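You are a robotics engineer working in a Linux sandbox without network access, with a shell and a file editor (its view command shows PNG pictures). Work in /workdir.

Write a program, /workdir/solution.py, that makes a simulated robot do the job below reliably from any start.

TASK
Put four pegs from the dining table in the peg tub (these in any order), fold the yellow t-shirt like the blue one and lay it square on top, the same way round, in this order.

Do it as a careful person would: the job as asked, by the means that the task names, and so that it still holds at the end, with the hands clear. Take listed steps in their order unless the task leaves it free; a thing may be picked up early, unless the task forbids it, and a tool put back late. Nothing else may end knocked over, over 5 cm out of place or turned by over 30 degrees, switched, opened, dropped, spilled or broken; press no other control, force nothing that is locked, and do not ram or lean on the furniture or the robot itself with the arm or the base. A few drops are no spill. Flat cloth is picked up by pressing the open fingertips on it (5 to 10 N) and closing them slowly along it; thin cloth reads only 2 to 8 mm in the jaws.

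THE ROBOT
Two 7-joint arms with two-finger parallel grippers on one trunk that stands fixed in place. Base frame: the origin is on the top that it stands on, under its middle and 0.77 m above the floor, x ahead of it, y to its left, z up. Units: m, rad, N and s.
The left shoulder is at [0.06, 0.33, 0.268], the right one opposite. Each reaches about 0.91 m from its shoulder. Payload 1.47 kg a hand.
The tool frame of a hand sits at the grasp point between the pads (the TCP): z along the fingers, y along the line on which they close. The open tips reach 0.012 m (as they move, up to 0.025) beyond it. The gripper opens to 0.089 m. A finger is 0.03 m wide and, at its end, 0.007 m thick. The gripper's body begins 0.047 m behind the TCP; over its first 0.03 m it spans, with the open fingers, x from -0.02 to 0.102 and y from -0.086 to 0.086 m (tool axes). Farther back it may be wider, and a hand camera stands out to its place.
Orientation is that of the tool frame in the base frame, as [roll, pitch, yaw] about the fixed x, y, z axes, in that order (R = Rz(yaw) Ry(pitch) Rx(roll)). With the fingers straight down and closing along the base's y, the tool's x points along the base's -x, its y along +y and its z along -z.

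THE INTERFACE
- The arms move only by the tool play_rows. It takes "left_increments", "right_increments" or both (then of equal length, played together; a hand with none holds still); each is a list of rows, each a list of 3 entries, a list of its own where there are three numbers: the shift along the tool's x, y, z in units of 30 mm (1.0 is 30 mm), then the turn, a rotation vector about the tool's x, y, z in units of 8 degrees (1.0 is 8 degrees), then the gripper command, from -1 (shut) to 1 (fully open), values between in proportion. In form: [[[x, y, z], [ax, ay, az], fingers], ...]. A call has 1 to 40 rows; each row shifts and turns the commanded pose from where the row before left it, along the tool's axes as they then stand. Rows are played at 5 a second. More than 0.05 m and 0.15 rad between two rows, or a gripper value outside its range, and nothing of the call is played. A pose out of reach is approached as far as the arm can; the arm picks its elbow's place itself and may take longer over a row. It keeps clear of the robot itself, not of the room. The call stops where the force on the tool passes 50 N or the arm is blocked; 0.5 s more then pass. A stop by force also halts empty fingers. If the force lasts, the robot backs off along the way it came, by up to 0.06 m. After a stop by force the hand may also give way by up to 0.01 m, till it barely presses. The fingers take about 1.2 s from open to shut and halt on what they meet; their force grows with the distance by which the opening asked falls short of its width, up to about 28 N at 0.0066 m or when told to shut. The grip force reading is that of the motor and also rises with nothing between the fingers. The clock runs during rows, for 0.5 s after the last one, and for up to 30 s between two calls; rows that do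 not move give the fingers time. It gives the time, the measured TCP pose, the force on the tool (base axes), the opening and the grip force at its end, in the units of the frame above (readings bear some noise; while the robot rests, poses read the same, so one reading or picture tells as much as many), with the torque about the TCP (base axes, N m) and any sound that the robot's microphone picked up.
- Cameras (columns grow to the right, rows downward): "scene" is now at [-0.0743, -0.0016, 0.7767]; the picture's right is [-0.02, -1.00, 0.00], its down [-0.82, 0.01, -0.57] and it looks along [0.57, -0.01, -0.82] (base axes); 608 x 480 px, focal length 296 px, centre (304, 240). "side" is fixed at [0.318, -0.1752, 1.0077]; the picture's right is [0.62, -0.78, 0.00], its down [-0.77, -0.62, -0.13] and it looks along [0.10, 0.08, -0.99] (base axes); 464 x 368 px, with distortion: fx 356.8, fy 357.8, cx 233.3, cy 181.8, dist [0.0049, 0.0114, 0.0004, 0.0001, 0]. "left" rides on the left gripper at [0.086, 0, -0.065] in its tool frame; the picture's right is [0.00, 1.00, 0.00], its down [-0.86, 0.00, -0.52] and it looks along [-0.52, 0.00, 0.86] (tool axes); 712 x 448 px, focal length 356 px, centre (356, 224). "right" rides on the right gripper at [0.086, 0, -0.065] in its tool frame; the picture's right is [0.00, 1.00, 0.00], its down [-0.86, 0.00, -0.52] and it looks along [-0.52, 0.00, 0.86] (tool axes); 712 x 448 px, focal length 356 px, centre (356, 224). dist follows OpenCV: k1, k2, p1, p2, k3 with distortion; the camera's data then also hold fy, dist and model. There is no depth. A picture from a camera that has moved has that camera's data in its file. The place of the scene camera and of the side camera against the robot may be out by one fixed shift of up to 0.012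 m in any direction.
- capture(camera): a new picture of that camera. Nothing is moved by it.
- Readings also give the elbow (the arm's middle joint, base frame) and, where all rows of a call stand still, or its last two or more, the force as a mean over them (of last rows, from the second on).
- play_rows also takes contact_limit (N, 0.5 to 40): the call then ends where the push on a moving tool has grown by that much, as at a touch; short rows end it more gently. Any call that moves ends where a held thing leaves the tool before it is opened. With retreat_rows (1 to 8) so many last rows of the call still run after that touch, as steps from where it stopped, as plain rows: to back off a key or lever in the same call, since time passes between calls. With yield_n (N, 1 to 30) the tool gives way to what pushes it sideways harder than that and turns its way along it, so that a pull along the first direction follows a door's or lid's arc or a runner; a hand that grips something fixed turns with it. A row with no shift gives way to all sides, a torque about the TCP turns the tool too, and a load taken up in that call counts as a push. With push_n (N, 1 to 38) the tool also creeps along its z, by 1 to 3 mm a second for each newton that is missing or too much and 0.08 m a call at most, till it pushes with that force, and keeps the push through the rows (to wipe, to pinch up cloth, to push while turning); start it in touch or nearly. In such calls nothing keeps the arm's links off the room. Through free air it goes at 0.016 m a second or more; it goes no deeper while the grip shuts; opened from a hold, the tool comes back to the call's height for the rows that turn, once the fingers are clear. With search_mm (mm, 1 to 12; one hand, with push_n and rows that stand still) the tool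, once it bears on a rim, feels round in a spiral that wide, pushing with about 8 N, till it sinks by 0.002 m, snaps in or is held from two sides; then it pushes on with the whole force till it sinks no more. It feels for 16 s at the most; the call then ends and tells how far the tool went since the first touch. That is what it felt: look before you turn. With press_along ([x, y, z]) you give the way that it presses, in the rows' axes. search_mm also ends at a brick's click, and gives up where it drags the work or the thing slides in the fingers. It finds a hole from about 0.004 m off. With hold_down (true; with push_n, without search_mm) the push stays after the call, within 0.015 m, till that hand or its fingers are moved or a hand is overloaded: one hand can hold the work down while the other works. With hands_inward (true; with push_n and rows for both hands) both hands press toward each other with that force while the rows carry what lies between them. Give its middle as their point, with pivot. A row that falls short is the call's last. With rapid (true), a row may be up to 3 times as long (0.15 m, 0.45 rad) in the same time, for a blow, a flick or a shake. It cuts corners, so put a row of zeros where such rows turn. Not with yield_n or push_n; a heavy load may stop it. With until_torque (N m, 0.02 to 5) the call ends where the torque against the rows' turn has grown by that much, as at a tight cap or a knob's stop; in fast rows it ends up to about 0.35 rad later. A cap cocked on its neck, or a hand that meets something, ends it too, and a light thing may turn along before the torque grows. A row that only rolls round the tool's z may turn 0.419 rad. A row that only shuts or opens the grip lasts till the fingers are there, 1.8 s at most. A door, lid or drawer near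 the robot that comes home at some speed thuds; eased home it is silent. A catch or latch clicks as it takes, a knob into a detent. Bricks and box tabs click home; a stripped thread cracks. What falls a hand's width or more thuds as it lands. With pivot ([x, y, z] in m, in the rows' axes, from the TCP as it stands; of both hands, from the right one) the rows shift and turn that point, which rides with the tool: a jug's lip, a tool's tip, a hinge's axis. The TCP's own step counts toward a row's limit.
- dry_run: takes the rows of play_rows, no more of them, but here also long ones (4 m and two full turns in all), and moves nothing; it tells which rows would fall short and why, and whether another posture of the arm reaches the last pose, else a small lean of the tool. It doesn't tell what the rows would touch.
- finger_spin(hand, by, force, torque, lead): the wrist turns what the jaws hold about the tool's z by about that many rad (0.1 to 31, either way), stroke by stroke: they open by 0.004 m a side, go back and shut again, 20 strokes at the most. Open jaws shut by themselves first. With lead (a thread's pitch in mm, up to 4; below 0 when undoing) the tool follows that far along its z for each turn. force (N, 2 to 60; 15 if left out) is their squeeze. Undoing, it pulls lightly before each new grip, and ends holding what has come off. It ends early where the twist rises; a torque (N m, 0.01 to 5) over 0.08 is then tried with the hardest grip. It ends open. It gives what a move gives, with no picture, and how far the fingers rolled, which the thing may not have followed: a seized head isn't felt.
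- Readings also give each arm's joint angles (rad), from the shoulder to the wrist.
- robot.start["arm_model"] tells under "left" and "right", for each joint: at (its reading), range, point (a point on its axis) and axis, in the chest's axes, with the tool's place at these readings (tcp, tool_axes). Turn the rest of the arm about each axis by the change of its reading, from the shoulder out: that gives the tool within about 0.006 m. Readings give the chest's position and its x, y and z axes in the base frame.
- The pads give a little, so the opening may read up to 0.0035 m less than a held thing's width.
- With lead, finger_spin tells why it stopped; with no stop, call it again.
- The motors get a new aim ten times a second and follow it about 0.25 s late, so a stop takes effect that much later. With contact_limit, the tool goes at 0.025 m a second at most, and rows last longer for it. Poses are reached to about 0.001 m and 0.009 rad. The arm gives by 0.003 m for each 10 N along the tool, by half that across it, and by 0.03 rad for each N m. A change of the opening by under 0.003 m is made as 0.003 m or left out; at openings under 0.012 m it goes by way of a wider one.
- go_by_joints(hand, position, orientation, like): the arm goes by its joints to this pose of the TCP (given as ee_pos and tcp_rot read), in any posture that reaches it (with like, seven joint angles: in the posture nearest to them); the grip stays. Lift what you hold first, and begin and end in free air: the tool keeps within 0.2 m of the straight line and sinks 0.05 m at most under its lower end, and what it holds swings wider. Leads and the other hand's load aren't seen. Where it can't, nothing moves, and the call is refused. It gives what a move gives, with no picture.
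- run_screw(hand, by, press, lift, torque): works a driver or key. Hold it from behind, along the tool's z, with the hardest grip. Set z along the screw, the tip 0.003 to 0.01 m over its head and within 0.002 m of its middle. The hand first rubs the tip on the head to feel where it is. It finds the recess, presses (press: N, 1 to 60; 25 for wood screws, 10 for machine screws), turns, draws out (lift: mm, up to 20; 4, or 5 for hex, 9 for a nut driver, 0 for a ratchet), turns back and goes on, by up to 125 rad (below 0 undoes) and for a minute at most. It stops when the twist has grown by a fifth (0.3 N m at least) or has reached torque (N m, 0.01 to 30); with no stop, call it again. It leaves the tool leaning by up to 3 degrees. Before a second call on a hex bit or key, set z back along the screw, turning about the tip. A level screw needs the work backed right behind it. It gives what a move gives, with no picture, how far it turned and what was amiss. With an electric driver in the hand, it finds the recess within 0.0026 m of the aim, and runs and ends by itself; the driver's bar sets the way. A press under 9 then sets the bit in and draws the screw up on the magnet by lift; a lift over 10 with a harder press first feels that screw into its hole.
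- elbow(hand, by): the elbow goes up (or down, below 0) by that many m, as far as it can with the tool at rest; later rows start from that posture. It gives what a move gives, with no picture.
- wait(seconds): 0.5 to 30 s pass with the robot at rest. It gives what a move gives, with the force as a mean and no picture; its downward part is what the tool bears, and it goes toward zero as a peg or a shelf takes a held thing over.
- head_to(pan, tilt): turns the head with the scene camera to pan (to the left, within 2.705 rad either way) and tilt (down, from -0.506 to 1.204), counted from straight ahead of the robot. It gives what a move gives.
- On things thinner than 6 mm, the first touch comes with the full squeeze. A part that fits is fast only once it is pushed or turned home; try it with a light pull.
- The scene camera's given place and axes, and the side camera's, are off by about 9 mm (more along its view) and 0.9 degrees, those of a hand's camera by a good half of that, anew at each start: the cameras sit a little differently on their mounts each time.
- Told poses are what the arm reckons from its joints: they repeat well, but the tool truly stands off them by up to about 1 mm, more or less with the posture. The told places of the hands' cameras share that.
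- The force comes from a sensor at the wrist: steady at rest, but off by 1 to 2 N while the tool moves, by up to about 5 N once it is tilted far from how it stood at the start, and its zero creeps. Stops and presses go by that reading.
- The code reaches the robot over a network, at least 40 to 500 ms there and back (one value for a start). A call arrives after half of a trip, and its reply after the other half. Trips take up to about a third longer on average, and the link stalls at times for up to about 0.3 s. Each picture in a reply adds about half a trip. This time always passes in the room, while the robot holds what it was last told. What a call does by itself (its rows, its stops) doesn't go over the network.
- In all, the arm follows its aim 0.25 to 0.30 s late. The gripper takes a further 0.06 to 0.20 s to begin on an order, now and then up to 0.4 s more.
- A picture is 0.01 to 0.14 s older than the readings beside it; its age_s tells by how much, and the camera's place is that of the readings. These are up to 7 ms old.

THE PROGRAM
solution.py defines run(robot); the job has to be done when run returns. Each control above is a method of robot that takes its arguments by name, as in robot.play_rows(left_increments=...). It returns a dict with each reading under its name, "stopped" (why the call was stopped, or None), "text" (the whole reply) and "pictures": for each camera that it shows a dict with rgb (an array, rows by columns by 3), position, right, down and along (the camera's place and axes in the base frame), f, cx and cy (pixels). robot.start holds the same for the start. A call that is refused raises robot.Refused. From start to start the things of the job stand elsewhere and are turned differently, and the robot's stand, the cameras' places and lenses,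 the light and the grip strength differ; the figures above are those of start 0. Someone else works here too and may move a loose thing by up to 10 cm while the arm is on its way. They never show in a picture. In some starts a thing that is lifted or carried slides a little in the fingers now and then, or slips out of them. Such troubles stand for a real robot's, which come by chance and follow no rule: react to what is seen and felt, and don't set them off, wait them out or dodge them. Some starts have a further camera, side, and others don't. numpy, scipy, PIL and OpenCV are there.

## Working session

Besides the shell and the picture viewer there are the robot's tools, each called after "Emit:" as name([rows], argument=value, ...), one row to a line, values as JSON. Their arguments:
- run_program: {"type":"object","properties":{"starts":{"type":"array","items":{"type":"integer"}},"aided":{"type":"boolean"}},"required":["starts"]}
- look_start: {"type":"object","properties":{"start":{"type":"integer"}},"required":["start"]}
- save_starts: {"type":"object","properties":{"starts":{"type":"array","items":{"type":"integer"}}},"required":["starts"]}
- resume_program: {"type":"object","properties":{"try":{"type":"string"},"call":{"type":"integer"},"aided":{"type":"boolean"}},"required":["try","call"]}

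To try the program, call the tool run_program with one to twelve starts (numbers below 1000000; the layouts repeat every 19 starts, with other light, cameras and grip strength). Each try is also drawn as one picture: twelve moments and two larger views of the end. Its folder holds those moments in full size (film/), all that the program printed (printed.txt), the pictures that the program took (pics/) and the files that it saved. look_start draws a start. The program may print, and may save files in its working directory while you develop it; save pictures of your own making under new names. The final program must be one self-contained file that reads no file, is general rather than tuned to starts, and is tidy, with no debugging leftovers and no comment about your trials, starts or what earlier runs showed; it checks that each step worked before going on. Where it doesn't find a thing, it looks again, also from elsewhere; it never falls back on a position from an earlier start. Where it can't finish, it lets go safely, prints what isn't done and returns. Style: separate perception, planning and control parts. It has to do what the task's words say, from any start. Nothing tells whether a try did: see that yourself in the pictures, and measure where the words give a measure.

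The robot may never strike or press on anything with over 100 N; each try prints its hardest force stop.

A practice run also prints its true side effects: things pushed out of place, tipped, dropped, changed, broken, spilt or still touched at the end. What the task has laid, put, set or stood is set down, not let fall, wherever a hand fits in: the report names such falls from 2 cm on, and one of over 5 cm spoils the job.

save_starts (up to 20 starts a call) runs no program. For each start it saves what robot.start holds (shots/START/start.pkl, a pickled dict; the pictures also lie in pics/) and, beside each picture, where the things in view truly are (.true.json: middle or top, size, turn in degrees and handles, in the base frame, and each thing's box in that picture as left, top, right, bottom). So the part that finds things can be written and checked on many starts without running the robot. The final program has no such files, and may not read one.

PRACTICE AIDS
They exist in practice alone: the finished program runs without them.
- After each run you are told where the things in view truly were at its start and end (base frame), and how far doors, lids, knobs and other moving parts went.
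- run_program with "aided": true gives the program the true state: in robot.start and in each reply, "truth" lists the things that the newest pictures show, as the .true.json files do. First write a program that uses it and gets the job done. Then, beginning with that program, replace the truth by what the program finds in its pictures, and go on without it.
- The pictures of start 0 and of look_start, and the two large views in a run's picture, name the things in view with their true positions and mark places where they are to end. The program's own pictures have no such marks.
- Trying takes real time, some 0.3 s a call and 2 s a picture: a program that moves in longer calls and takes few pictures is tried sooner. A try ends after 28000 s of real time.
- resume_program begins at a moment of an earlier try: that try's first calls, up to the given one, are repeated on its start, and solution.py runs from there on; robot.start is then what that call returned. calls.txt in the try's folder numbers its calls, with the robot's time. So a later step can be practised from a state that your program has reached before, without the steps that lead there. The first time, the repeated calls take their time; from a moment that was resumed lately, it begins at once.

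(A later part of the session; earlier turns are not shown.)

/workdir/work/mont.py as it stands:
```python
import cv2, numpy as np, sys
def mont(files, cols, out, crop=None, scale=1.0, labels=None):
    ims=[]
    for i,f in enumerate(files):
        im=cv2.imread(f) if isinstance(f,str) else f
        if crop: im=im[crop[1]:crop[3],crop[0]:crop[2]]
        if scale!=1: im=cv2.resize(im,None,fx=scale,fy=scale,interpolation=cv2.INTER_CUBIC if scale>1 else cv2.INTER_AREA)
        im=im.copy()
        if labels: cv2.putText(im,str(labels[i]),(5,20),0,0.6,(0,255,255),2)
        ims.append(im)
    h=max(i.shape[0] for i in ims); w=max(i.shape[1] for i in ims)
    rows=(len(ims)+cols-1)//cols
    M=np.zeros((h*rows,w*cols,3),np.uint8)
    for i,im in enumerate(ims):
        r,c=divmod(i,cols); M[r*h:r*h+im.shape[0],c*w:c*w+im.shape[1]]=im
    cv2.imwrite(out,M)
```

```bash
cd /workdir; python3 -c "
import json,pickle,glob,numpy as np
for s in range(19):
    th={}
    for f in glob.glob(f'shots/{s}/pics/*.true.json'):
        for t in json.load(open(f))['things']:
            t.pop('box',None)
            th[(t['name'],tuple(t.get('centre',t.get('top'))))]=t
    d=pickle.load(open(f'shots/{s}/start.pkl','rb')); P=d['pictures']
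    print('==',s,d['left_ee_pos'],d['right_ee_pos'],list(P),d['chest position'], P['scene']['position'], P['scene']['f'],P['left']['f'],P['left']['rgb'].shape)
    for k,t in sorted(th.items()):
        if t['name']=='yellow t-shirt': 
            c=np.array(t['own_corners']); u=(c[2]+c[3]-c[0]-c[1])
            print('  shirt',t['centre'],'yaw',round(np.degrees(np.arctan2(u[1],u[0])),1),'hemw',np.linalg.norm(c[0]-c[1]).round(3),'span',np.linalg.norm(c[2]-c[3]).round(3),'len',np.linalg.norm(np.array(t['neck'])-(c[0]+c[1])/2).round(3),'neck',t['neck'],t['top_z'])
        elif t['name']=='peg': print('  peg',t['centre'][:2],t['yaw'],end=';')
        elif t['name']=='line tub': pass
        else: print('  ',t['name'],t.get('centre',t.get('top')),t.get('size'),t.get('yaw'),t.get('foot_top_z'))
"
```

```text
== 0 [0.5123, -0.0066, 0.2534] [0.4571, -0.4487, 0.2402] ['scene', 'right', 'left', 'side'] [-0.0, -0.0002, 0.268] [-0.0743 -0.0016  0.7767] 295.7 355.9 (448, 712, 3)
   folded blue t-shirt [0.4, 0.335, 0.031] [0.189, 0.229, 0.021] -89.0 [0.021, 0.042]
   folded green t-shirt [0.406, 0.341, 0.01] [0.189, 0.229, 0.021] -92.0 [0.0, 0.021]
  peg [0.371, -0.33] 70.0;  peg [0.564, -0.305] -77.0;  peg [0.68, -0.358] 27.0;  peg [0.684, -0.21] -173.0;   peg tub [0.329, -0.211, 0.028] [0.11, 0.13, 0.055] 96.0 [0.0, 0.055]
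  shirt [0.507, 0.03, 0.002] yaw -0.0 hemw 0.333 span 0.505 len 0.435 neck [0.71, 0.03, 0.002] 0.008
== 1 [0.4551, -0.082, 0.2462] [0.4043, -0.4997, 0.287] ['scene', 'right', 'left', 'side'] [0.0002, 0.0, 0.2681] [-0.0842  0.0029  0.7673] 250.6 355.9 (448, 712, 3)
  peg [0.132, -0.168] 155.0;  peg [0.396, -0.295] 107.0;  peg [0.471, -0.308] -154.0;  peg [0.57, -0.306] -50.0;   peg tub [0.227, -0.268, 0.028] [0.11, 0.13, 0.055] 90.0 [0.0, 0.055]
  shirt [0.407, -0.02, 0.002] yaw 0.1 hemw 0.333 span 0.504 len 0.434 neck [0.61, -0.02, 0.002] 0.008
== 2 [0.4621, 0.027, 0.316] [0.4375, -0.4646, 0.2386] ['scene', 'right', 'left', 'side'] [0.0002, 0.0, 0.2681] [-0.0774 -0.0049  0.7736] 236.0 355.9 (448, 712, 3)
   folded blue t-shirt [0.345, 0.319, 0.031] [0.189, 0.229, 0.021] -89.0 [0.021, 0.042]
   folded green t-shirt [0.35, 0.325, 0.01] [0.189, 0.229, 0.021] -91.0 [0.0, 0.021]
  peg [0.414, -0.317] 94.0;  peg [0.456, -0.287] -97.0;  peg [0.63, -0.247] 48.0;  peg [0.632, -0.332] 89.0;   peg tub [0.336, -0.207, 0.028] [0.11, 0.13, 0.055] 91.0 [0.0, 0.055]
  shirt [0.457, 0.03, 0.002] yaw -0.0 hemw 0.333 span 0.505 len 0.435 neck [0.66, 0.03, 0.002] 0.008
== 3 [0.4625, -0.0121, 0.2783] [0.4308, -0.4741, 0.2454] ['scene', 'right', 'left', 'side'] [-0.0002, 0.0001, 0.268] [-0.0784 -0.0096  0.773 ] 245.1 355.9 (448, 712, 3)
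   folded blue t-shirt [0.348, 0.345, 0.031] [0.189, 0.229, 0.021] -87.0 [0.021, 0.042]
  peg [0.25, -0.251] 80.0;  peg [0.41, -0.323] 108.0;  peg [0.49, -0.317] -12.0;  peg [0.575, -0.259] 178.0;   peg tub [0.354, -0.204, 0.028] [0.11, 0.13, 0.055] 97.0 [0.0, 0.055]
  shirt [0.457, 0.03, 0.002] yaw -0.0 hemw 0.333 span 0.505 len 0.435 neck [0.66, 0.03, 0.002] 0.008
== 4 [0.39, 0.0327, 0.3144] [0.4003, -0.4055, 0.3041] ['scene', 'right', 'left', 'side'] [0.0, 0.0001, 0.2677] [-0.0825  0.003   0.7687] 243.0 355.9 (448, 712, 3)
   folded blue t-shirt [0.351, 0.343, 0.031] [0.189, 0.229, 0.021] -87.0 [0.021, 0.042]
   folded green t-shirt [0.356, 0.35, 0.01] [0.189, 0.229, 0.021] -89.0 [0.0, 0.021]
  peg [0.128, -0.001] 15.0;  peg [0.35, -0.319] 70.0;  peg [0.455, -0.348] -87.0;  peg [0.599, -0.307] 111.0;   peg tub [0.223, -0.213, 0.028] [0.11, 0.13, 0.055] 85.0 [0.0, 0.055]
  shirt [0.457, 0.03, 0.002] yaw 0.1 hemw 0.333 span 0.504 len 0.434 neck [0.66, 0.03, 0.002] 0.008
== 5 [0.4618, 0.0241, 0.3415] [0.4148, -0.4129, 0.306] ['scene', 'right', 'left', 'side'] [-0.0001, -0.0001, 0.2681] [-0.0766  0.001   0.7742] 226.8 355.9 (448, 712, 3)
   folded blue t-shirt [0.343, 0.275, 0.031] [0.189, 0.229, 0.021] -89.0 [0.021, 0.042]
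   folded green t-shirt [0.348, 0.282, 0.01] [0.189, 0.229, 0.021] -91.0 [0.0, 0.021]
  peg [0.39, -0.282] 46.0;  peg [0.488, -0.381] 154.0;  peg [0.565, -0.303] -3.0;  peg [0.649, -0.225] 76.0;   peg tub [0.266, -0.263, 0.028] [0.11, 0.13, 0.055] 91.0 [0.0, 0.055]
  shirt [0.457, -0.02, 0.002] yaw 0.1 hemw 0.333 span 0.504 len 0.434 neck [0.66, -0.02, 0.002] 0.008
== 6 [0.4622, -0.0165, 0.34] [0.4714, -0.4466, 0.2719] ['scene', 'right', 'left', 'side'] [-0.0001, 0.0003, 0.268] [-0.0766  0.0053  0.7745] 275.0 355.9 (448, 712, 3)
  peg [0.404, -0.235] 92.0;  peg [0.467, -0.303] -71.0;  peg [0.616, -0.349] -171.0;  peg [0.65, -0.295] 179.0;   peg tub [0.291, -0.211, 0.028] [0.11, 0.13, 0.055] 103.0 [0.0, 0.055]
  shirt [0.457, 0.03, 0.002] yaw -0.0 hemw 0.333 span 0.505 len 0.435 neck [0.66, 0.03, 0.002] 0.008
== 7 [0.4626, -0.0114, 0.2534] [0.4165, -0.4871, 0.2479] ['scene', 'right', 'left', 'side'] [0.0001, 0.0001, 0.268] [-0.0764 -0.0181  0.7764] 283.6 355.9 (448, 712, 3)
   folded blue t-shirt [0.41, 0.281, 0.031] [0.189, 0.229, 0.021] -88.0 [0.021, 0.042]
   folded green t-shirt [0.416, 0.287, 0.01] [0.189, 0.229, 0.021] -90.0 [0.0, 0.021]
  peg [0.224, -0.116] -85.0;  peg [0.462, -0.404] 94.0;  peg [0.577, -0.382] -44.0;  peg [0.663, -0.365] -154.0;   peg tub [0.419, -0.264, 0.028] [0.11, 0.13, 0.055] 95.0 [0.0, 0.055]
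  shirt [0.507, -0.02, 0.002] yaw 0.0 hemw 0.333 span 0.505 len 0.435 neck [0.71, -0.02, 0.002] 0.008
== 8 [0.4619, 0.0264, 0.2351] [0.4126, -0.4428, 0.3039] ['scene', 'right', 'left', 'side'] [0.0, 0.0001, 0.268] [-0.0821 -0.0042  0.7692] 230.6 355.9 (448, 712, 3)
   folded blue t-shirt [0.356, 0.342, 0.031] [0.189, 0.229, 0.021] -90.0 [0.021, 0.042]
   folded green t-shirt [0.361, 0.348, 0.01] [0.189, 0.229, 0.021] -92.0 [0.0, 0.021]
  peg [0.125, -0.063] 18.0;  peg [0.543, -0.343] 112.0;  peg [0.635, -0.338] 14.0;  peg [0.66, -0.261] 103.0;   peg tub [0.318, -0.213, 0.028] [0.11, 0.13, 0.055] 84.0 [0.0, 0.055]
  shirt [0.457, 0.03, 0.002] yaw 0.1 hemw 0.333 span 0.504 len 0.434 neck [0.66, 0.03, 0.002] 0.008
== 9 [0.3905, 0.0305, 0.3112] [0.4856, -0.401, 0.2666] ['scene', 'right', 'left', 'side'] [-0.0001, 0.0, 0.2682] [-0.0805 -0.0145  0.7717] 235.1 355.9 (448, 712, 3)
   folded blue t-shirt [0.357, 0.336, 0.031] [0.189, 0.229, 0.021] -87.0 [0.021, 0.042]
   folded green t-shirt [0.362, 0.342, 0.01] [0.189, 0.229, 0.021] -90.0 [0.0, 0.021]
  peg [0.159, -0.089] 63.0;  peg [0.337, -0.357] 90.0;  peg [0.431, -0.265] 107.0;  peg [0.626, -0.257] -109.0;   peg tub [0.305, -0.203, 0.028] [0.11, 0.13, 0.055] 92.0 [0.0, 0.055]
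  shirt [0.457, 0.03, 0.002] yaw 0.1 hemw 0.333 span 0.504 len 0.434 neck [0.66, 0.03, 0.002] 0.008
== 10 [0.4622, 0.016, 0.3002] [0.4319, -0.4772, 0.235] ['scene', 'right', 'left', 'side'] [0.0, -0.0001, 0.268] [-0.076  -0.0048  0.775 ] 285.4 355.9 (448, 712, 3)
   folded blue t-shirt [0.368, 0.345, 0.031] [0.189, 0.229, 0.021] -86.0 [0.021, 0.042]
  peg [0.361, -0.344] 85.0;  peg [0.43, -0.351] 97.0;  peg [0.471, -0.251] -44.0;  peg [0.51, -0.364] -84.0;   peg tub [0.339, -0.214, 0.028] [0.11, 0.13, 0.055] 100.0 [0.0, 0.055]
  shirt [0.457, 0.03, 0.002] yaw -0.0 hemw 0.333 span 0.505 len 0.435 neck [0.66, 0.03, 0.002] 0.008
== 11 [0.39, -0.0348, 0.2867] [0.4052, -0.4965, 0.321] ['scene', 'right', 'left', 'side'] [0.0001, 0.0, 0.268] [-0.0775 -0.0111  0.7741] 281.7 355.9 (448, 712, 3)
  peg [0.339, -0.361] 81.0;  peg [0.386, -0.32] 89.0;  peg [0.509, -0.279] -164.0;  peg [0.616, -0.24] -162.0;   peg tub [0.369, -0.206, 0.028] [0.11, 0.13, 0.055] 89.0 [0.0, 0.055]
  shirt [0.457, 0.03, 0.002] yaw 0.1 hemw 0.333 span 0.504 len 0.434 neck [0.66, 0.03, 0.002] 0.008
== 12 [0.5185, 0.0186, 0.3217] [0.427, -0.3944, 0.2669] ['scene', 'right', 'left', 'side'] [-0.0, -0.0001, 0.2681] [-0.0784 -0.0115  0.7733] 248.8 355.9 (448, 712, 3)
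  peg [0.329, -0.363] 82.0;  peg [0.478, -0.266] -65.0;  peg [0.559, -0.317] 135.0;  peg [0.647, -0.243] 178.0;   peg tub [0.317, -0.219, 0.028] [0.11, 0.13, 0.055] 95.0 [0.0, 0.055]
  shirt [0.457, 0.03, 0.002] yaw 0.1 hemw 0.333 span 0.504 len 0.434 neck [0.66, 0.03, 0.002] 0.008
== 13 [0.4604, -0.0491, 0.212] [0.4016, -0.4189, 0.2951] ['scene', 'right', 'left', 'side'] [0.0, 0.0001, 0.2679] [-0.0824 -0.0153  0.7701] 276.5 355.9 (448, 712, 3)
   folded blue t-shirt [0.293, 0.275, 0.031] [0.189, 0.229, 0.021] -89.0 [0.021, 0.042]
   folded green t-shirt [0.298, 0.282, 0.01] [0.189, 0.229, 0.021] -91.0 [0.0, 0.021]
  peg [0.373, -0.307] 104.0;  peg [0.431, -0.351] 70.0;  peg [0.558, -0.323] 179.0;  peg [0.564, -0.418] 38.0;   peg tub [0.259, -0.267, 0.028] [0.11, 0.13, 0.055] 84.0 [0.0, 0.055]
  shirt [0.407, -0.02, 0.002] yaw 0.1 hemw 0.333 span 0.504 len 0.434 neck [0.61, -0.02, 0.002] 0.008
== 14 [0.4629, 0.0049, 0.2871] [0.4539, -0.4529, 0.2629] ['scene', 'right', 'left', 'side'] [-0.0001, -0.0001, 0.268] [-0.0787 -0.0102  0.7728] 299.2 355.9 (448, 712, 3)
   folded blue t-shirt [0.345, 0.322, 0.031] [0.189, 0.229, 0.021] -89.0 [0.021, 0.042]
   folded green t-shirt [0.35, 0.328, 0.01] [0.189, 0.229, 0.021] -91.0 [0.0, 0.021]
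  peg [0.414, -0.335] 76.0;  peg [0.422, -0.195] 92.0;  peg [0.539, -0.373] 158.0;  peg [0.566, -0.272] 170.0;   peg tub [0.219, -0.21, 0.028] [0.11, 0.13, 0.055] 78.0 [0.0, 0.055]
  shirt [0.457, 0.03, 0.002] yaw -0.0 hemw 0.333 span 0.505 len 0.435 neck [0.66, 0.03, 0.002] 0.008
== 15 [0.4621, -0.0296, 0.33] [0.3904, -0.3646, 0.3074] ['scene', 'right', 'left', 'side'] [-0.0, 0.0002, 0.268] [-0.0749 -0.0086  0.7765] 248.4 355.9 (448, 712, 3)
  peg [0.272, -0.227] 45.0;  peg [0.487, -0.35] 61.0;  peg [0.537, -0.248] -93.0;  peg [0.691, -0.375] -19.0;   peg tub [0.402, -0.213, 0.028] [0.11, 0.13, 0.055] 99.0 [0.0, 0.055]
  shirt [0.507, 0.03, 0.002] yaw 0.1 hemw 0.333 span 0.504 len 0.434 neck [0.71, 0.03, 0.002] 0.008
== 16 [0.4921, -0.0576, 0.2127] [0.4385, -0.4664, 0.2357] ['scene', 'right', 'left', 'side'] [-0.0, -0.0001, 0.2679] [-0.0757 -0.0028  0.7753] 248.7 355.9 (448, 712, 3)
  peg [0.312, -0.24] 99.0;  peg [0.387, -0.339] 91.0;  peg [0.431, -0.212] 99.0;  peg [0.442, -0.358] 79.0;   peg tub [0.58, -0.319, 0.028] [0.11, 0.13, 0.055] -79.0 [0.0, 0.055]
  shirt [0.457, 0.03, 0.002] yaw -0.0 hemw 0.333 span 0.505 len 0.435 neck [0.66, 0.03, 0.002] 0.008
== 17 [0.4624, -0.0013, 0.3111] [0.4247, -0.4077, 0.2739] ['scene', 'right', 'left', 'side'] [0.0001, -0.0, 0.268] [-0.0754 -0.0081  0.7759] 287.3 355.9 (448, 712, 3)
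   folded blue t-shirt [0.393, 0.275, 0.031] [0.189, 0.229, 0.021] -89.0 [0.021, 0.042]
   folded green t-shirt [0.398, 0.282, 0.01] [0.189, 0.229, 0.021] -91.0 [0.0, 0.021]
  peg [0.213, -0.086] 73.0;  peg [0.56, -0.365] 172.0;  peg [0.612, -0.304] -14.0;  peg [0.706, -0.301] -42.0;   peg tub [0.44, -0.253, 0.028] [0.11, 0.13, 0.055] 96.0 [0.0, 0.055]
  shirt [0.507, -0.02, 0.002] yaw 0.1 hemw 0.333 span 0.504 len 0.434 neck [0.71, -0.02, 0.002] 0.008
== 18 [0.4585, -0.0625, 0.2123] [0.4464, -0.4597, 0.2519] ['scene', 'right', 'left', 'side'] [0.0001, -0.0001, 0.2678] [-0.0747 -0.0127  0.7772] 267.7 355.9 (448, 712, 3)
   folded blue t-shirt [0.393, 0.275, 0.031] [0.189, 0.229, 0.021] -89.0 [0.021, 0.042]
   folded green t-shirt [0.398, 0.282, 0.01] [0.189, 0.229, 0.021] -91.0 [0.0, 0.021]
  peg [0.384, -0.393] 78.0;  peg [0.519, -0.305] 58.0;  peg [0.618, -0.384] -27.0;  peg [0.7, -0.289] 9.0;   peg tub [0.291, -0.269, 0.028] [0.11, 0.13, 0.055] 95.0 [0.0, 0.055]
  shirt [0.507, -0.02, 0.002] yaw 0.0 hemw 0.333 span 0.505 len 0.435 neck [0.71, -0.02, 0.002] 0.008
```

Emit:
look_start(start=4)

```text
clock: 0.0
left_ee_pos: [0.39, 0.0327, 0.3144]
left_tcp_rot: [3.142, 0.0, -3.141]
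left_wrist_force: [0.0, 0.0, 0.0]
left_torque: [0.0, 0.0, 0.0]
left_finger_gap: 0.0887
left_grip_force: 0.1
left_joint angles: [0.569, -0.12, 0.154, 1.923, 0.019, 1.337, -2.424]
left_elbow: [0.0689, 0.315, 0.565]
right_ee_pos: [0.4003, -0.4055, 0.3041]
right_tcp_rot: [3.142, -0.002, -3.142]
right_wrist_force: [0.0, 0.0, 0.0]
right_torque: [0.0, 0.0, 0.0]
right_finger_gap: 0.0887
right_grip_force: 0.0
right_joint angles: [-1.038, -0.579, 0.634, 2.234, 0.335, 1.403, 2.597]
right_elbow: [0.0229, -0.2062, 0.5359]
chest position: [0.0, 0.0001, 0.2677]
chest axes: [[1.0, 0.0, 0.0], [0.0, 1.0, 0.0], [0.0, 0.0, 1.0]]
head pan, tilt: [0.038, 1.065]
pictures: runs/002_start4/pics/000_scene.png, runs/002_start4/pics/000_right.png, runs/002_start4/pics/000_left.png, runs/002_start4/pics/000_side.png
```

```bash
cd /workdir; python3 -c "
import sys; sys.path.insert(0,'work')
from mont import mont
mont([f'runs/002_start4/pics/000_{c}.png' for c in ('scene','side','left','right')],2,'work/m1.png',scale=1.3)
mont([f'shots/{i}/pics/000_left.png' for i in (1,2,3,4,5,6,9,11,13)],3,'work/m2.png',scale=0.9)
"; ls -R runs
```

```text
runs:
002_start4

runs/002_start4:
pics

runs/002_start4/pics:
000_left.json
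000_left.png
000_right.json
000_right.png
000_scene.json
000_scene.png
000_side.json
000_side.png
```

View /workdir/work/m1.png

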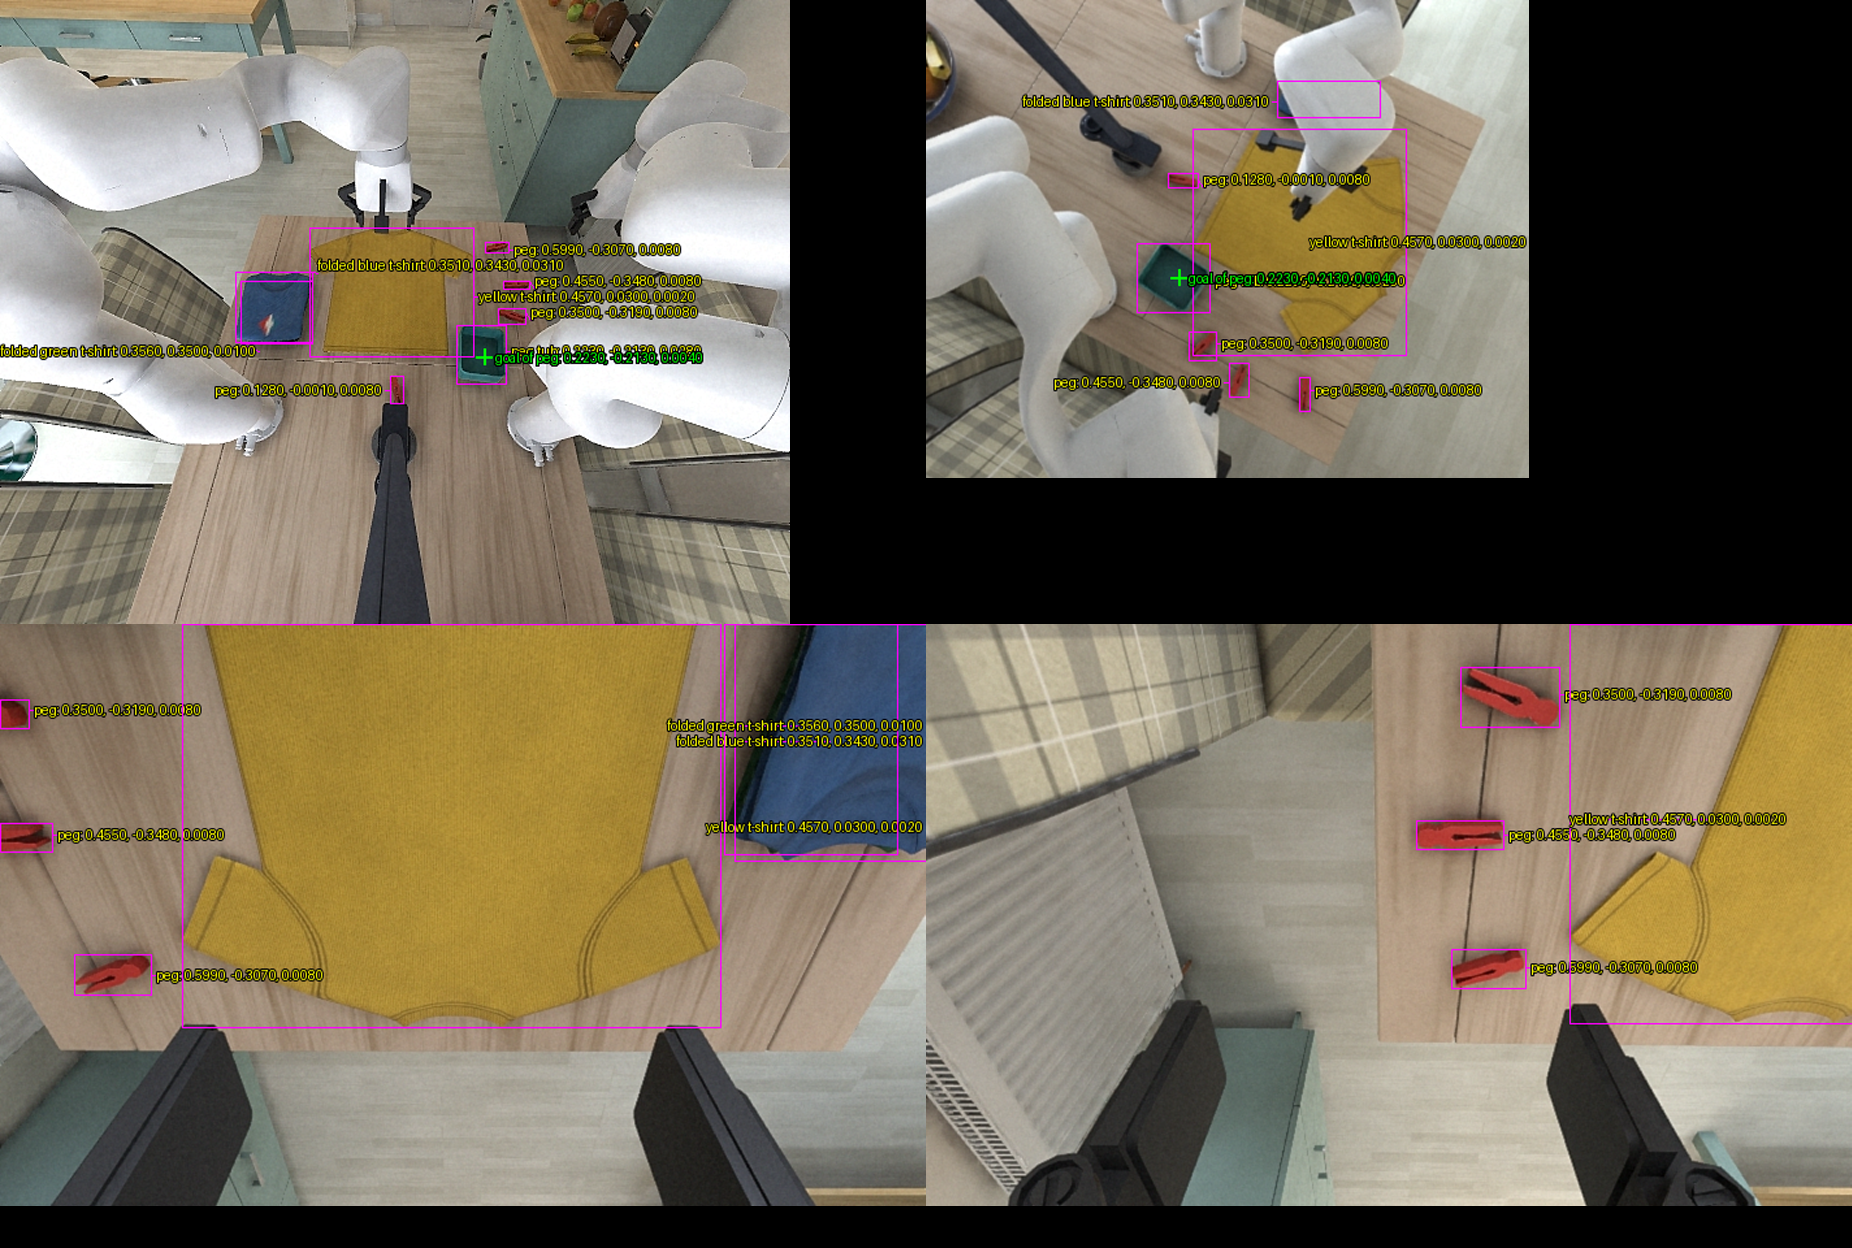

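View /workdir/work/m2.png

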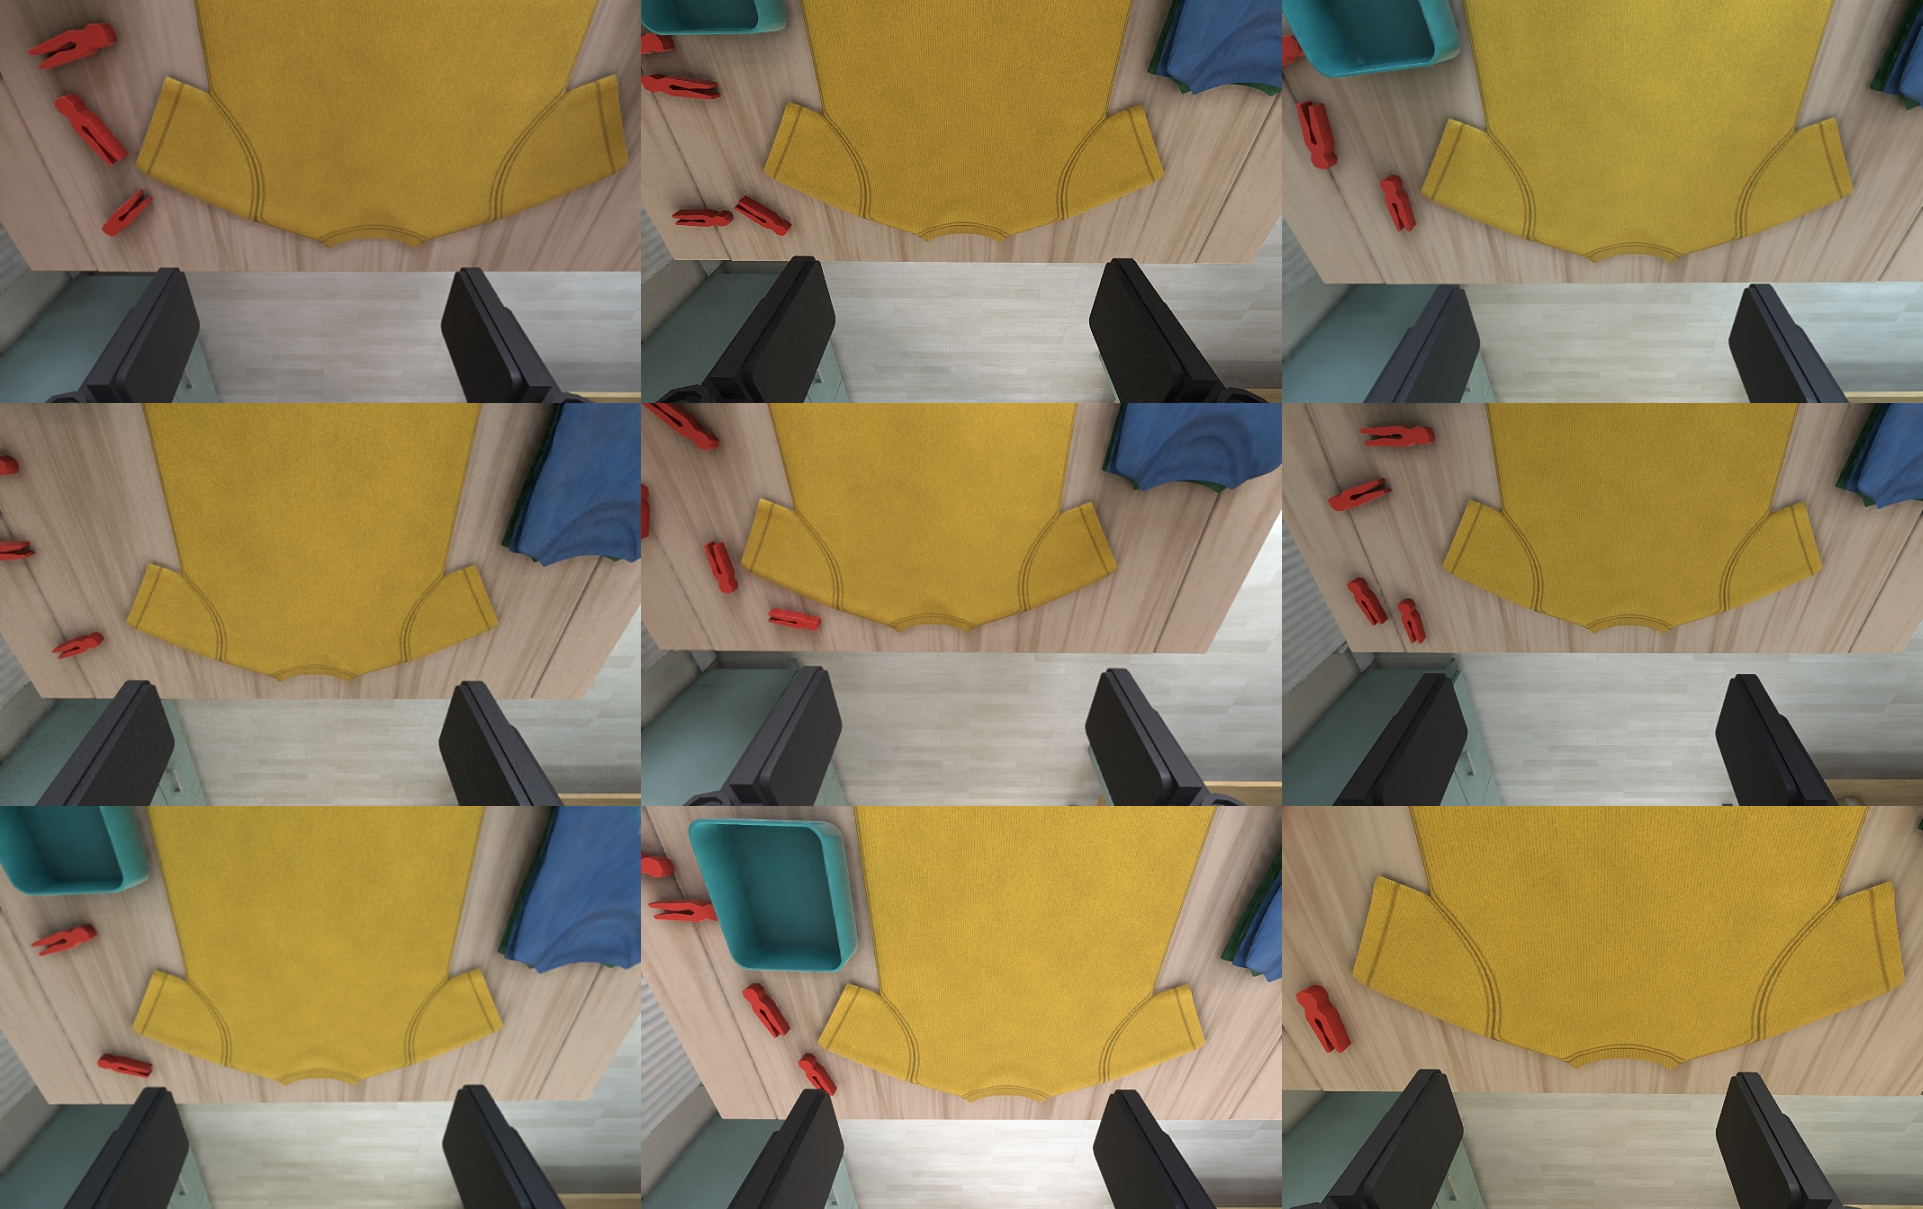

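```bash
cd /workdir; cat > work/lib0.py <<'E'
import time, json
import numpy as np, cv2
from scipy.spatial.transform import Rotation as Rot, Slerp
np.set_printoptions(precision=4, suppress=True, linewidth=160)
GAP=0.0887
def down(yaw_deg=0.0, lean=(0,0,0)):
    """fingers down; yaw 0: closing along y, camera toward the robot"""
    R=Rot.from_euler('z',yaw_deg,degrees=True)*Rot.from_matrix(np.diag([-1.,1,-1]))
    return Rot.from_rotvec(np.radians(lean))*R
class Bot:
    def __init__(s,robot):
        s.r=robot; s.st=robot.start; s.t0=time.time()
        s.g={h:(GAP if s.st[h+'_finger_gap']>0.08 else (0 if s.st[h+'_finger_gap']<0.02 else s.st[h+'_finger_gap'])) for h in('left','right')}
        s.n=0
    def pose(s,h): return np.array(s.st[h+'_ee_pos']), Rot.from_euler('xyz',s.st[h+'_tcp_rot'])
    def log(s,tag):
        st=s.st
        print(f"[{tag}] t={st['clock']:.1f} wall={time.time()-s.t0:.0f} stop={st['stopped']}")
        for h in('left','right'):
            print('    ',h[0],np.array(st[h+'_ee_pos']),np.array(st[h+'_tcp_rot']),'F',st[h+'_wrist_force'],'gap',st[h+'_finger_gap'],st[h+'_grip_force'],'q',st[h+'_joint angles'])
    def rows(s,h,poses,start=None):
        p,R=start or s.pose(h); out=[]
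        for q,S,g in poses:
            out.append([(R.inv().apply(q-p)/0.03).tolist(),(np.degrees((R.inv()*S).as_rotvec())/8).tolist(),float(np.clip(2*g/GAP-1,-1,1))])
            p,R=q,S
        return out
    def play(s,paths,tag='',**kw):
        rows={h:s.rows(h,P) for h,P in paths.items()}
        n=max(len(r) for r in rows.values())
        for h,r in rows.items():
            r+= [[[0,0,0],[0,0,0],r[-1][2]]]*(n-len(r)); s.g[h]=paths[h][-1][2]
        for i in range(0,n,40):
            s.st=s.r.play_rows(**{h+'_increments':r[i:i+40] for h,r in rows.items()},**kw)
            if s.st['stopped']: break
        s.log(tag); return s.st
    def line(s,h,way,step=0.04,rstep=0.14,n=None):
        p,R=s.pose(h); g=s.g[h]; out=[]
        for q,S,k in way:
            q=p if q is None else np.array(q,float); S=R if S is None else S; k=g if k is None else k
            m=n or max(1,int(np.ceil(max(np.linalg.norm(q-p)/step,(R.inv()*S).magnitude()/rstep))))
            sl=Slerp([0,1],Rot.concatenate([R,S]))
            out+=[(p+(q-p)*i/m,sl(i/m),g+(k-g)*i/m) for i in range(1,m+1)]
            p,R,g=q,S,k
        return out
    def go(s,tag='go',step=0.04,n=None,kw={},**ways):
        return s.play({h:s.line(h,w,step=step,n=n) for h,w in ways.items()},tag,**kw)
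    def cap(s,c):
        r=s.r.capture(camera=c)
        for t in r.get('truth',[]) if isinstance(r.get('truth',[]),list) else r['truth']['things']:
            if 'yellow' in t['name']: print('   truth',t)
        return r['pictures'][c]
E
cat > work/e1.py <<'E'
def run(robot):
    b=Bot(robot)
    print(robot.start.keys()); print(robot.start.get('truth'))
    st=b.go(left=[((0.42,0.335,0.22),down(0),None)],right=[((0.42,-0.2,0.25),down(0),None)])
    print(st['text']); print(st.keys(), st['pictures'].keys())
    b.cap('left')
    b.log('cap')
    # pinch at the left hem corner
    b.go(left=[((0.30,0.17,0.22),down(0),0.04),((0.30,0.17,0.035),down(0),0.04)])
    st=b.go(left=[((0.30,0.17,0.005),None,None)],step=0.005,kw=dict(contact_limit=3))
    print(st['text'])
    b.cap('left')
    st=b.go(left=[(None,None,None)],n=4,kw=dict(push_n=7))
    print(st['text'])
    st=b.go(left=[(None,None,0.0)],n=10,kw=dict(push_n=7))
    print(st['text'])
    b.cap('left')
    b.go(left=[((0.30,0.15,0.10),None,None)],step=0.02)
    b.cap('left'); b.cap('scene'); b.cap('side')
    b.go(left=[((0.30,0.10,0.25),None,None)],step=0.02)
    b.cap('left'); b.cap('scene'); b.cap('right')
    b.log('end')
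E
cat work/lib0.py work/e1.py > solution.py
```

```text
(no output)
```

Emit:
run_program(starts=[0], aided=true)

```text
start 0: the program ran to its end; ended at 18 s after 16 calls; force stops 0; side effects: line tee is still touched; picture: runs/003_start0/film.png
truly, at the start (base frame, m): peg middle [0.68, -0.358, 0.008], turned 27.0 degrees; line tub top [0.329, -0.211, 0.004], turned 96.0 degrees; peg middle [0.564, -0.305, 0.008], turned -77.0 degrees; peg middle [0.684, -0.21, 0.008], turned -173.0 degrees; peg middle [0.371, -0.33, 0.008], turned 70.0 degrees; yellow t-shirt middle [0.507, 0.03, 0.002], its own corners (two of the hem, then the upper outer ends) [[0.276, -0.136, 0.002], [0.275, 0.197, 0.002], [0.622, 0.283, 0.003], [0.622, -0.222, 0.003]], the middle of its top edge [0.71, 0.03, 0.002], 100% lying open; peg tub middle [0.329, -0.211, 0.028], turned 96.0 degrees; folded blue t-shirt middle [0.4, 0.335, 0.031], turned -89.0 degrees; folded green t-shirt middle [0.406, 0.341, 0.01], turned -92.0 degrees
truly, at the end (base frame, m): peg middle [0.68, -0.358, 0.008], turned 27.0 degrees; line tub top [0.329, -0.211, 0.004], turned 96.0 degrees; peg middle [0.564, -0.305, 0.008], turned -77.0 degrees; peg middle [0.684, -0.21, 0.008], turned -173.0 degrees; peg middle [0.371, -0.33, 0.008], turned 70.0 degrees; yellow t-shirt middle [0.436, 0.046, 0.047], its own corners (two of the hem, then the upper outer ends) [[0.228, -0.019, 0.002], [0.275, 0.11, 0.219], [0.489, 0.243, 0.015], [0.57, -0.18, 0.003]], the middle of its top edge [0.609, 0.084, 0.002], 68% lying open; peg tub middle [0.329, -0.211, 0.028], turned 96.0 degrees; folded blue t-shirt middle [0.4, 0.335, 0.031], turned -89.0 degrees; folded green t-shirt middle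 [0.406, 0.341, 0.01], turned -92.0 degrees
.275, 0.162, 0.066], [0.596, 0.284, 0.002], [0.609, -0.213, 0.003]], 'lies_open': 0.98, 'neck': [0.698, 0.039, 0.002]}
   truth {'name': 'yellow t-shirt', 'centre': [0.495, 0.037, 0.009], 'corners': [[0.262, -0.119, 0.002], [0.609, -0.213, 0.003], [0.596, 0.284, 0.002], [0.275, 0.162, 0.066]], 'top_z': 0.086, 'own_corners': [[0.262, -0.119, 0.002], [0.275, 0.162, 0.066], [0.596, 0.284, 0.002], [0.609, -0.213, 0.003]], 'lies_open': 0.98, 'neck': [0.698, 0.039, 0.002]}
   truth {'name': 'yellow t-shirt', 'centre': [0.495, 0.037, 0.009], 'corners': [[0.262, -0.119, 0.002], [0.609, -0.213, 0.003], [0.596, 0.284, 0.002], [0.275, 0.162, 0.066]], 'top_z': 0.086, 'own_corners': [[0.262, -0.119, 0.002], [0.275, 0.162, 0.066], [0.596, 0.284, 0.002], [0.609, -0.213, 0.003]], 'lies_open': 0.98, 'neck': [0.698, 0.039, 0.002]}
[go] t=17.3 wall=53 stop=None
     l [0.2988 0.0993 0.2501] [-3.14  0.   -3.14] F [0.5, 0.1, -1.0] gap 0.0036 27.8 q [0.602, -0.492, 0.141, 2.436, 0.073, 1.194, -2.44]
     r [ 0.4194 -0.2001  0.25  ] [-3.142 -0.001  3.141] F [-0.1, -0.1, -0.1] gap 0.0887 0.0 q [-0.956, -0.738, 1.037, 2.248, 0.632, 1.374, 2.937]
   truth {'name': 'yellow t-shirt', 'centre': [0.436, 0.046, 0.047], 'corners': [[0.228, -0.019, 0.002], [0.562, -0.189, 0.003], [0.614, 0.14, 0.002], [0.475, 0.241, 0.007]], 'top_z': 0.239, 'own_corners': [[0.228, -0.019, 0.002], [0.275, 0.11, 0.219], [0.49, 0.243, 0.015], [0.57, -0.18, 0.003]], 'lies_open': 0.68, 'neck': [0.609, 0.084, 0.002]}
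   truth {'name': 'yellow t-shirt', 'centre': [0.436, 0.046, 0.047], 'corners': [[0.228, -0.019, 0.002], [0.562, -0.189, 0.003], [0.614, 0.14, 0.002], [0.475, 0.241, 0.007]], 'top_z': 0.239, 'own_corners': [[0.228, -0.019, 0.002], [0.275, 0.11, 0.219], [0.489, 0.243, 0.015], [0.57, -0.18, 0.003]], 'lies_open': 0.68, 'neck': [0.609, 0.084, 0.002]}
   truth {'name': 'yellow t-shirt', 'centre': [0.436, 0.046, 0.047], 'corners': [[0.228, -0.019, 0.002], [0.562, -0.189, 0.003], [0.614, 0.14, 0.002], [0.475, 0.241, 0.007]], 'top_z': 0.239, 'own_corners': [[0.228, -0.019, 0.002], [0.275, 0.11, 0.219], [0.489, 0.243, 0.015], [0.57, -0.18, 0.003]], 'lies_open': 0.68, 'neck': [0.609, 0.084, 0.002]}
[end] t=17.3 wall=56 stop=None
     l [0.2988 0.0993 0.2501] [-3.14  0.   -3.14] F [0.5, 0.1, -1.0] gap 0.0036 27.8 q [0.602, -0.492, 0.141, 2.436, 0.073, 1.194, -2.44]
     r [ 0.4194 -0.2001  0.25  ] [-3.142 -0.001  3.141] F [-0.1, -0.1, -0.1] gap 0.0887 0.0 q [-0.956, -0.738, 1.037, 2.248, 0.632, 1.374, 2.937]
```

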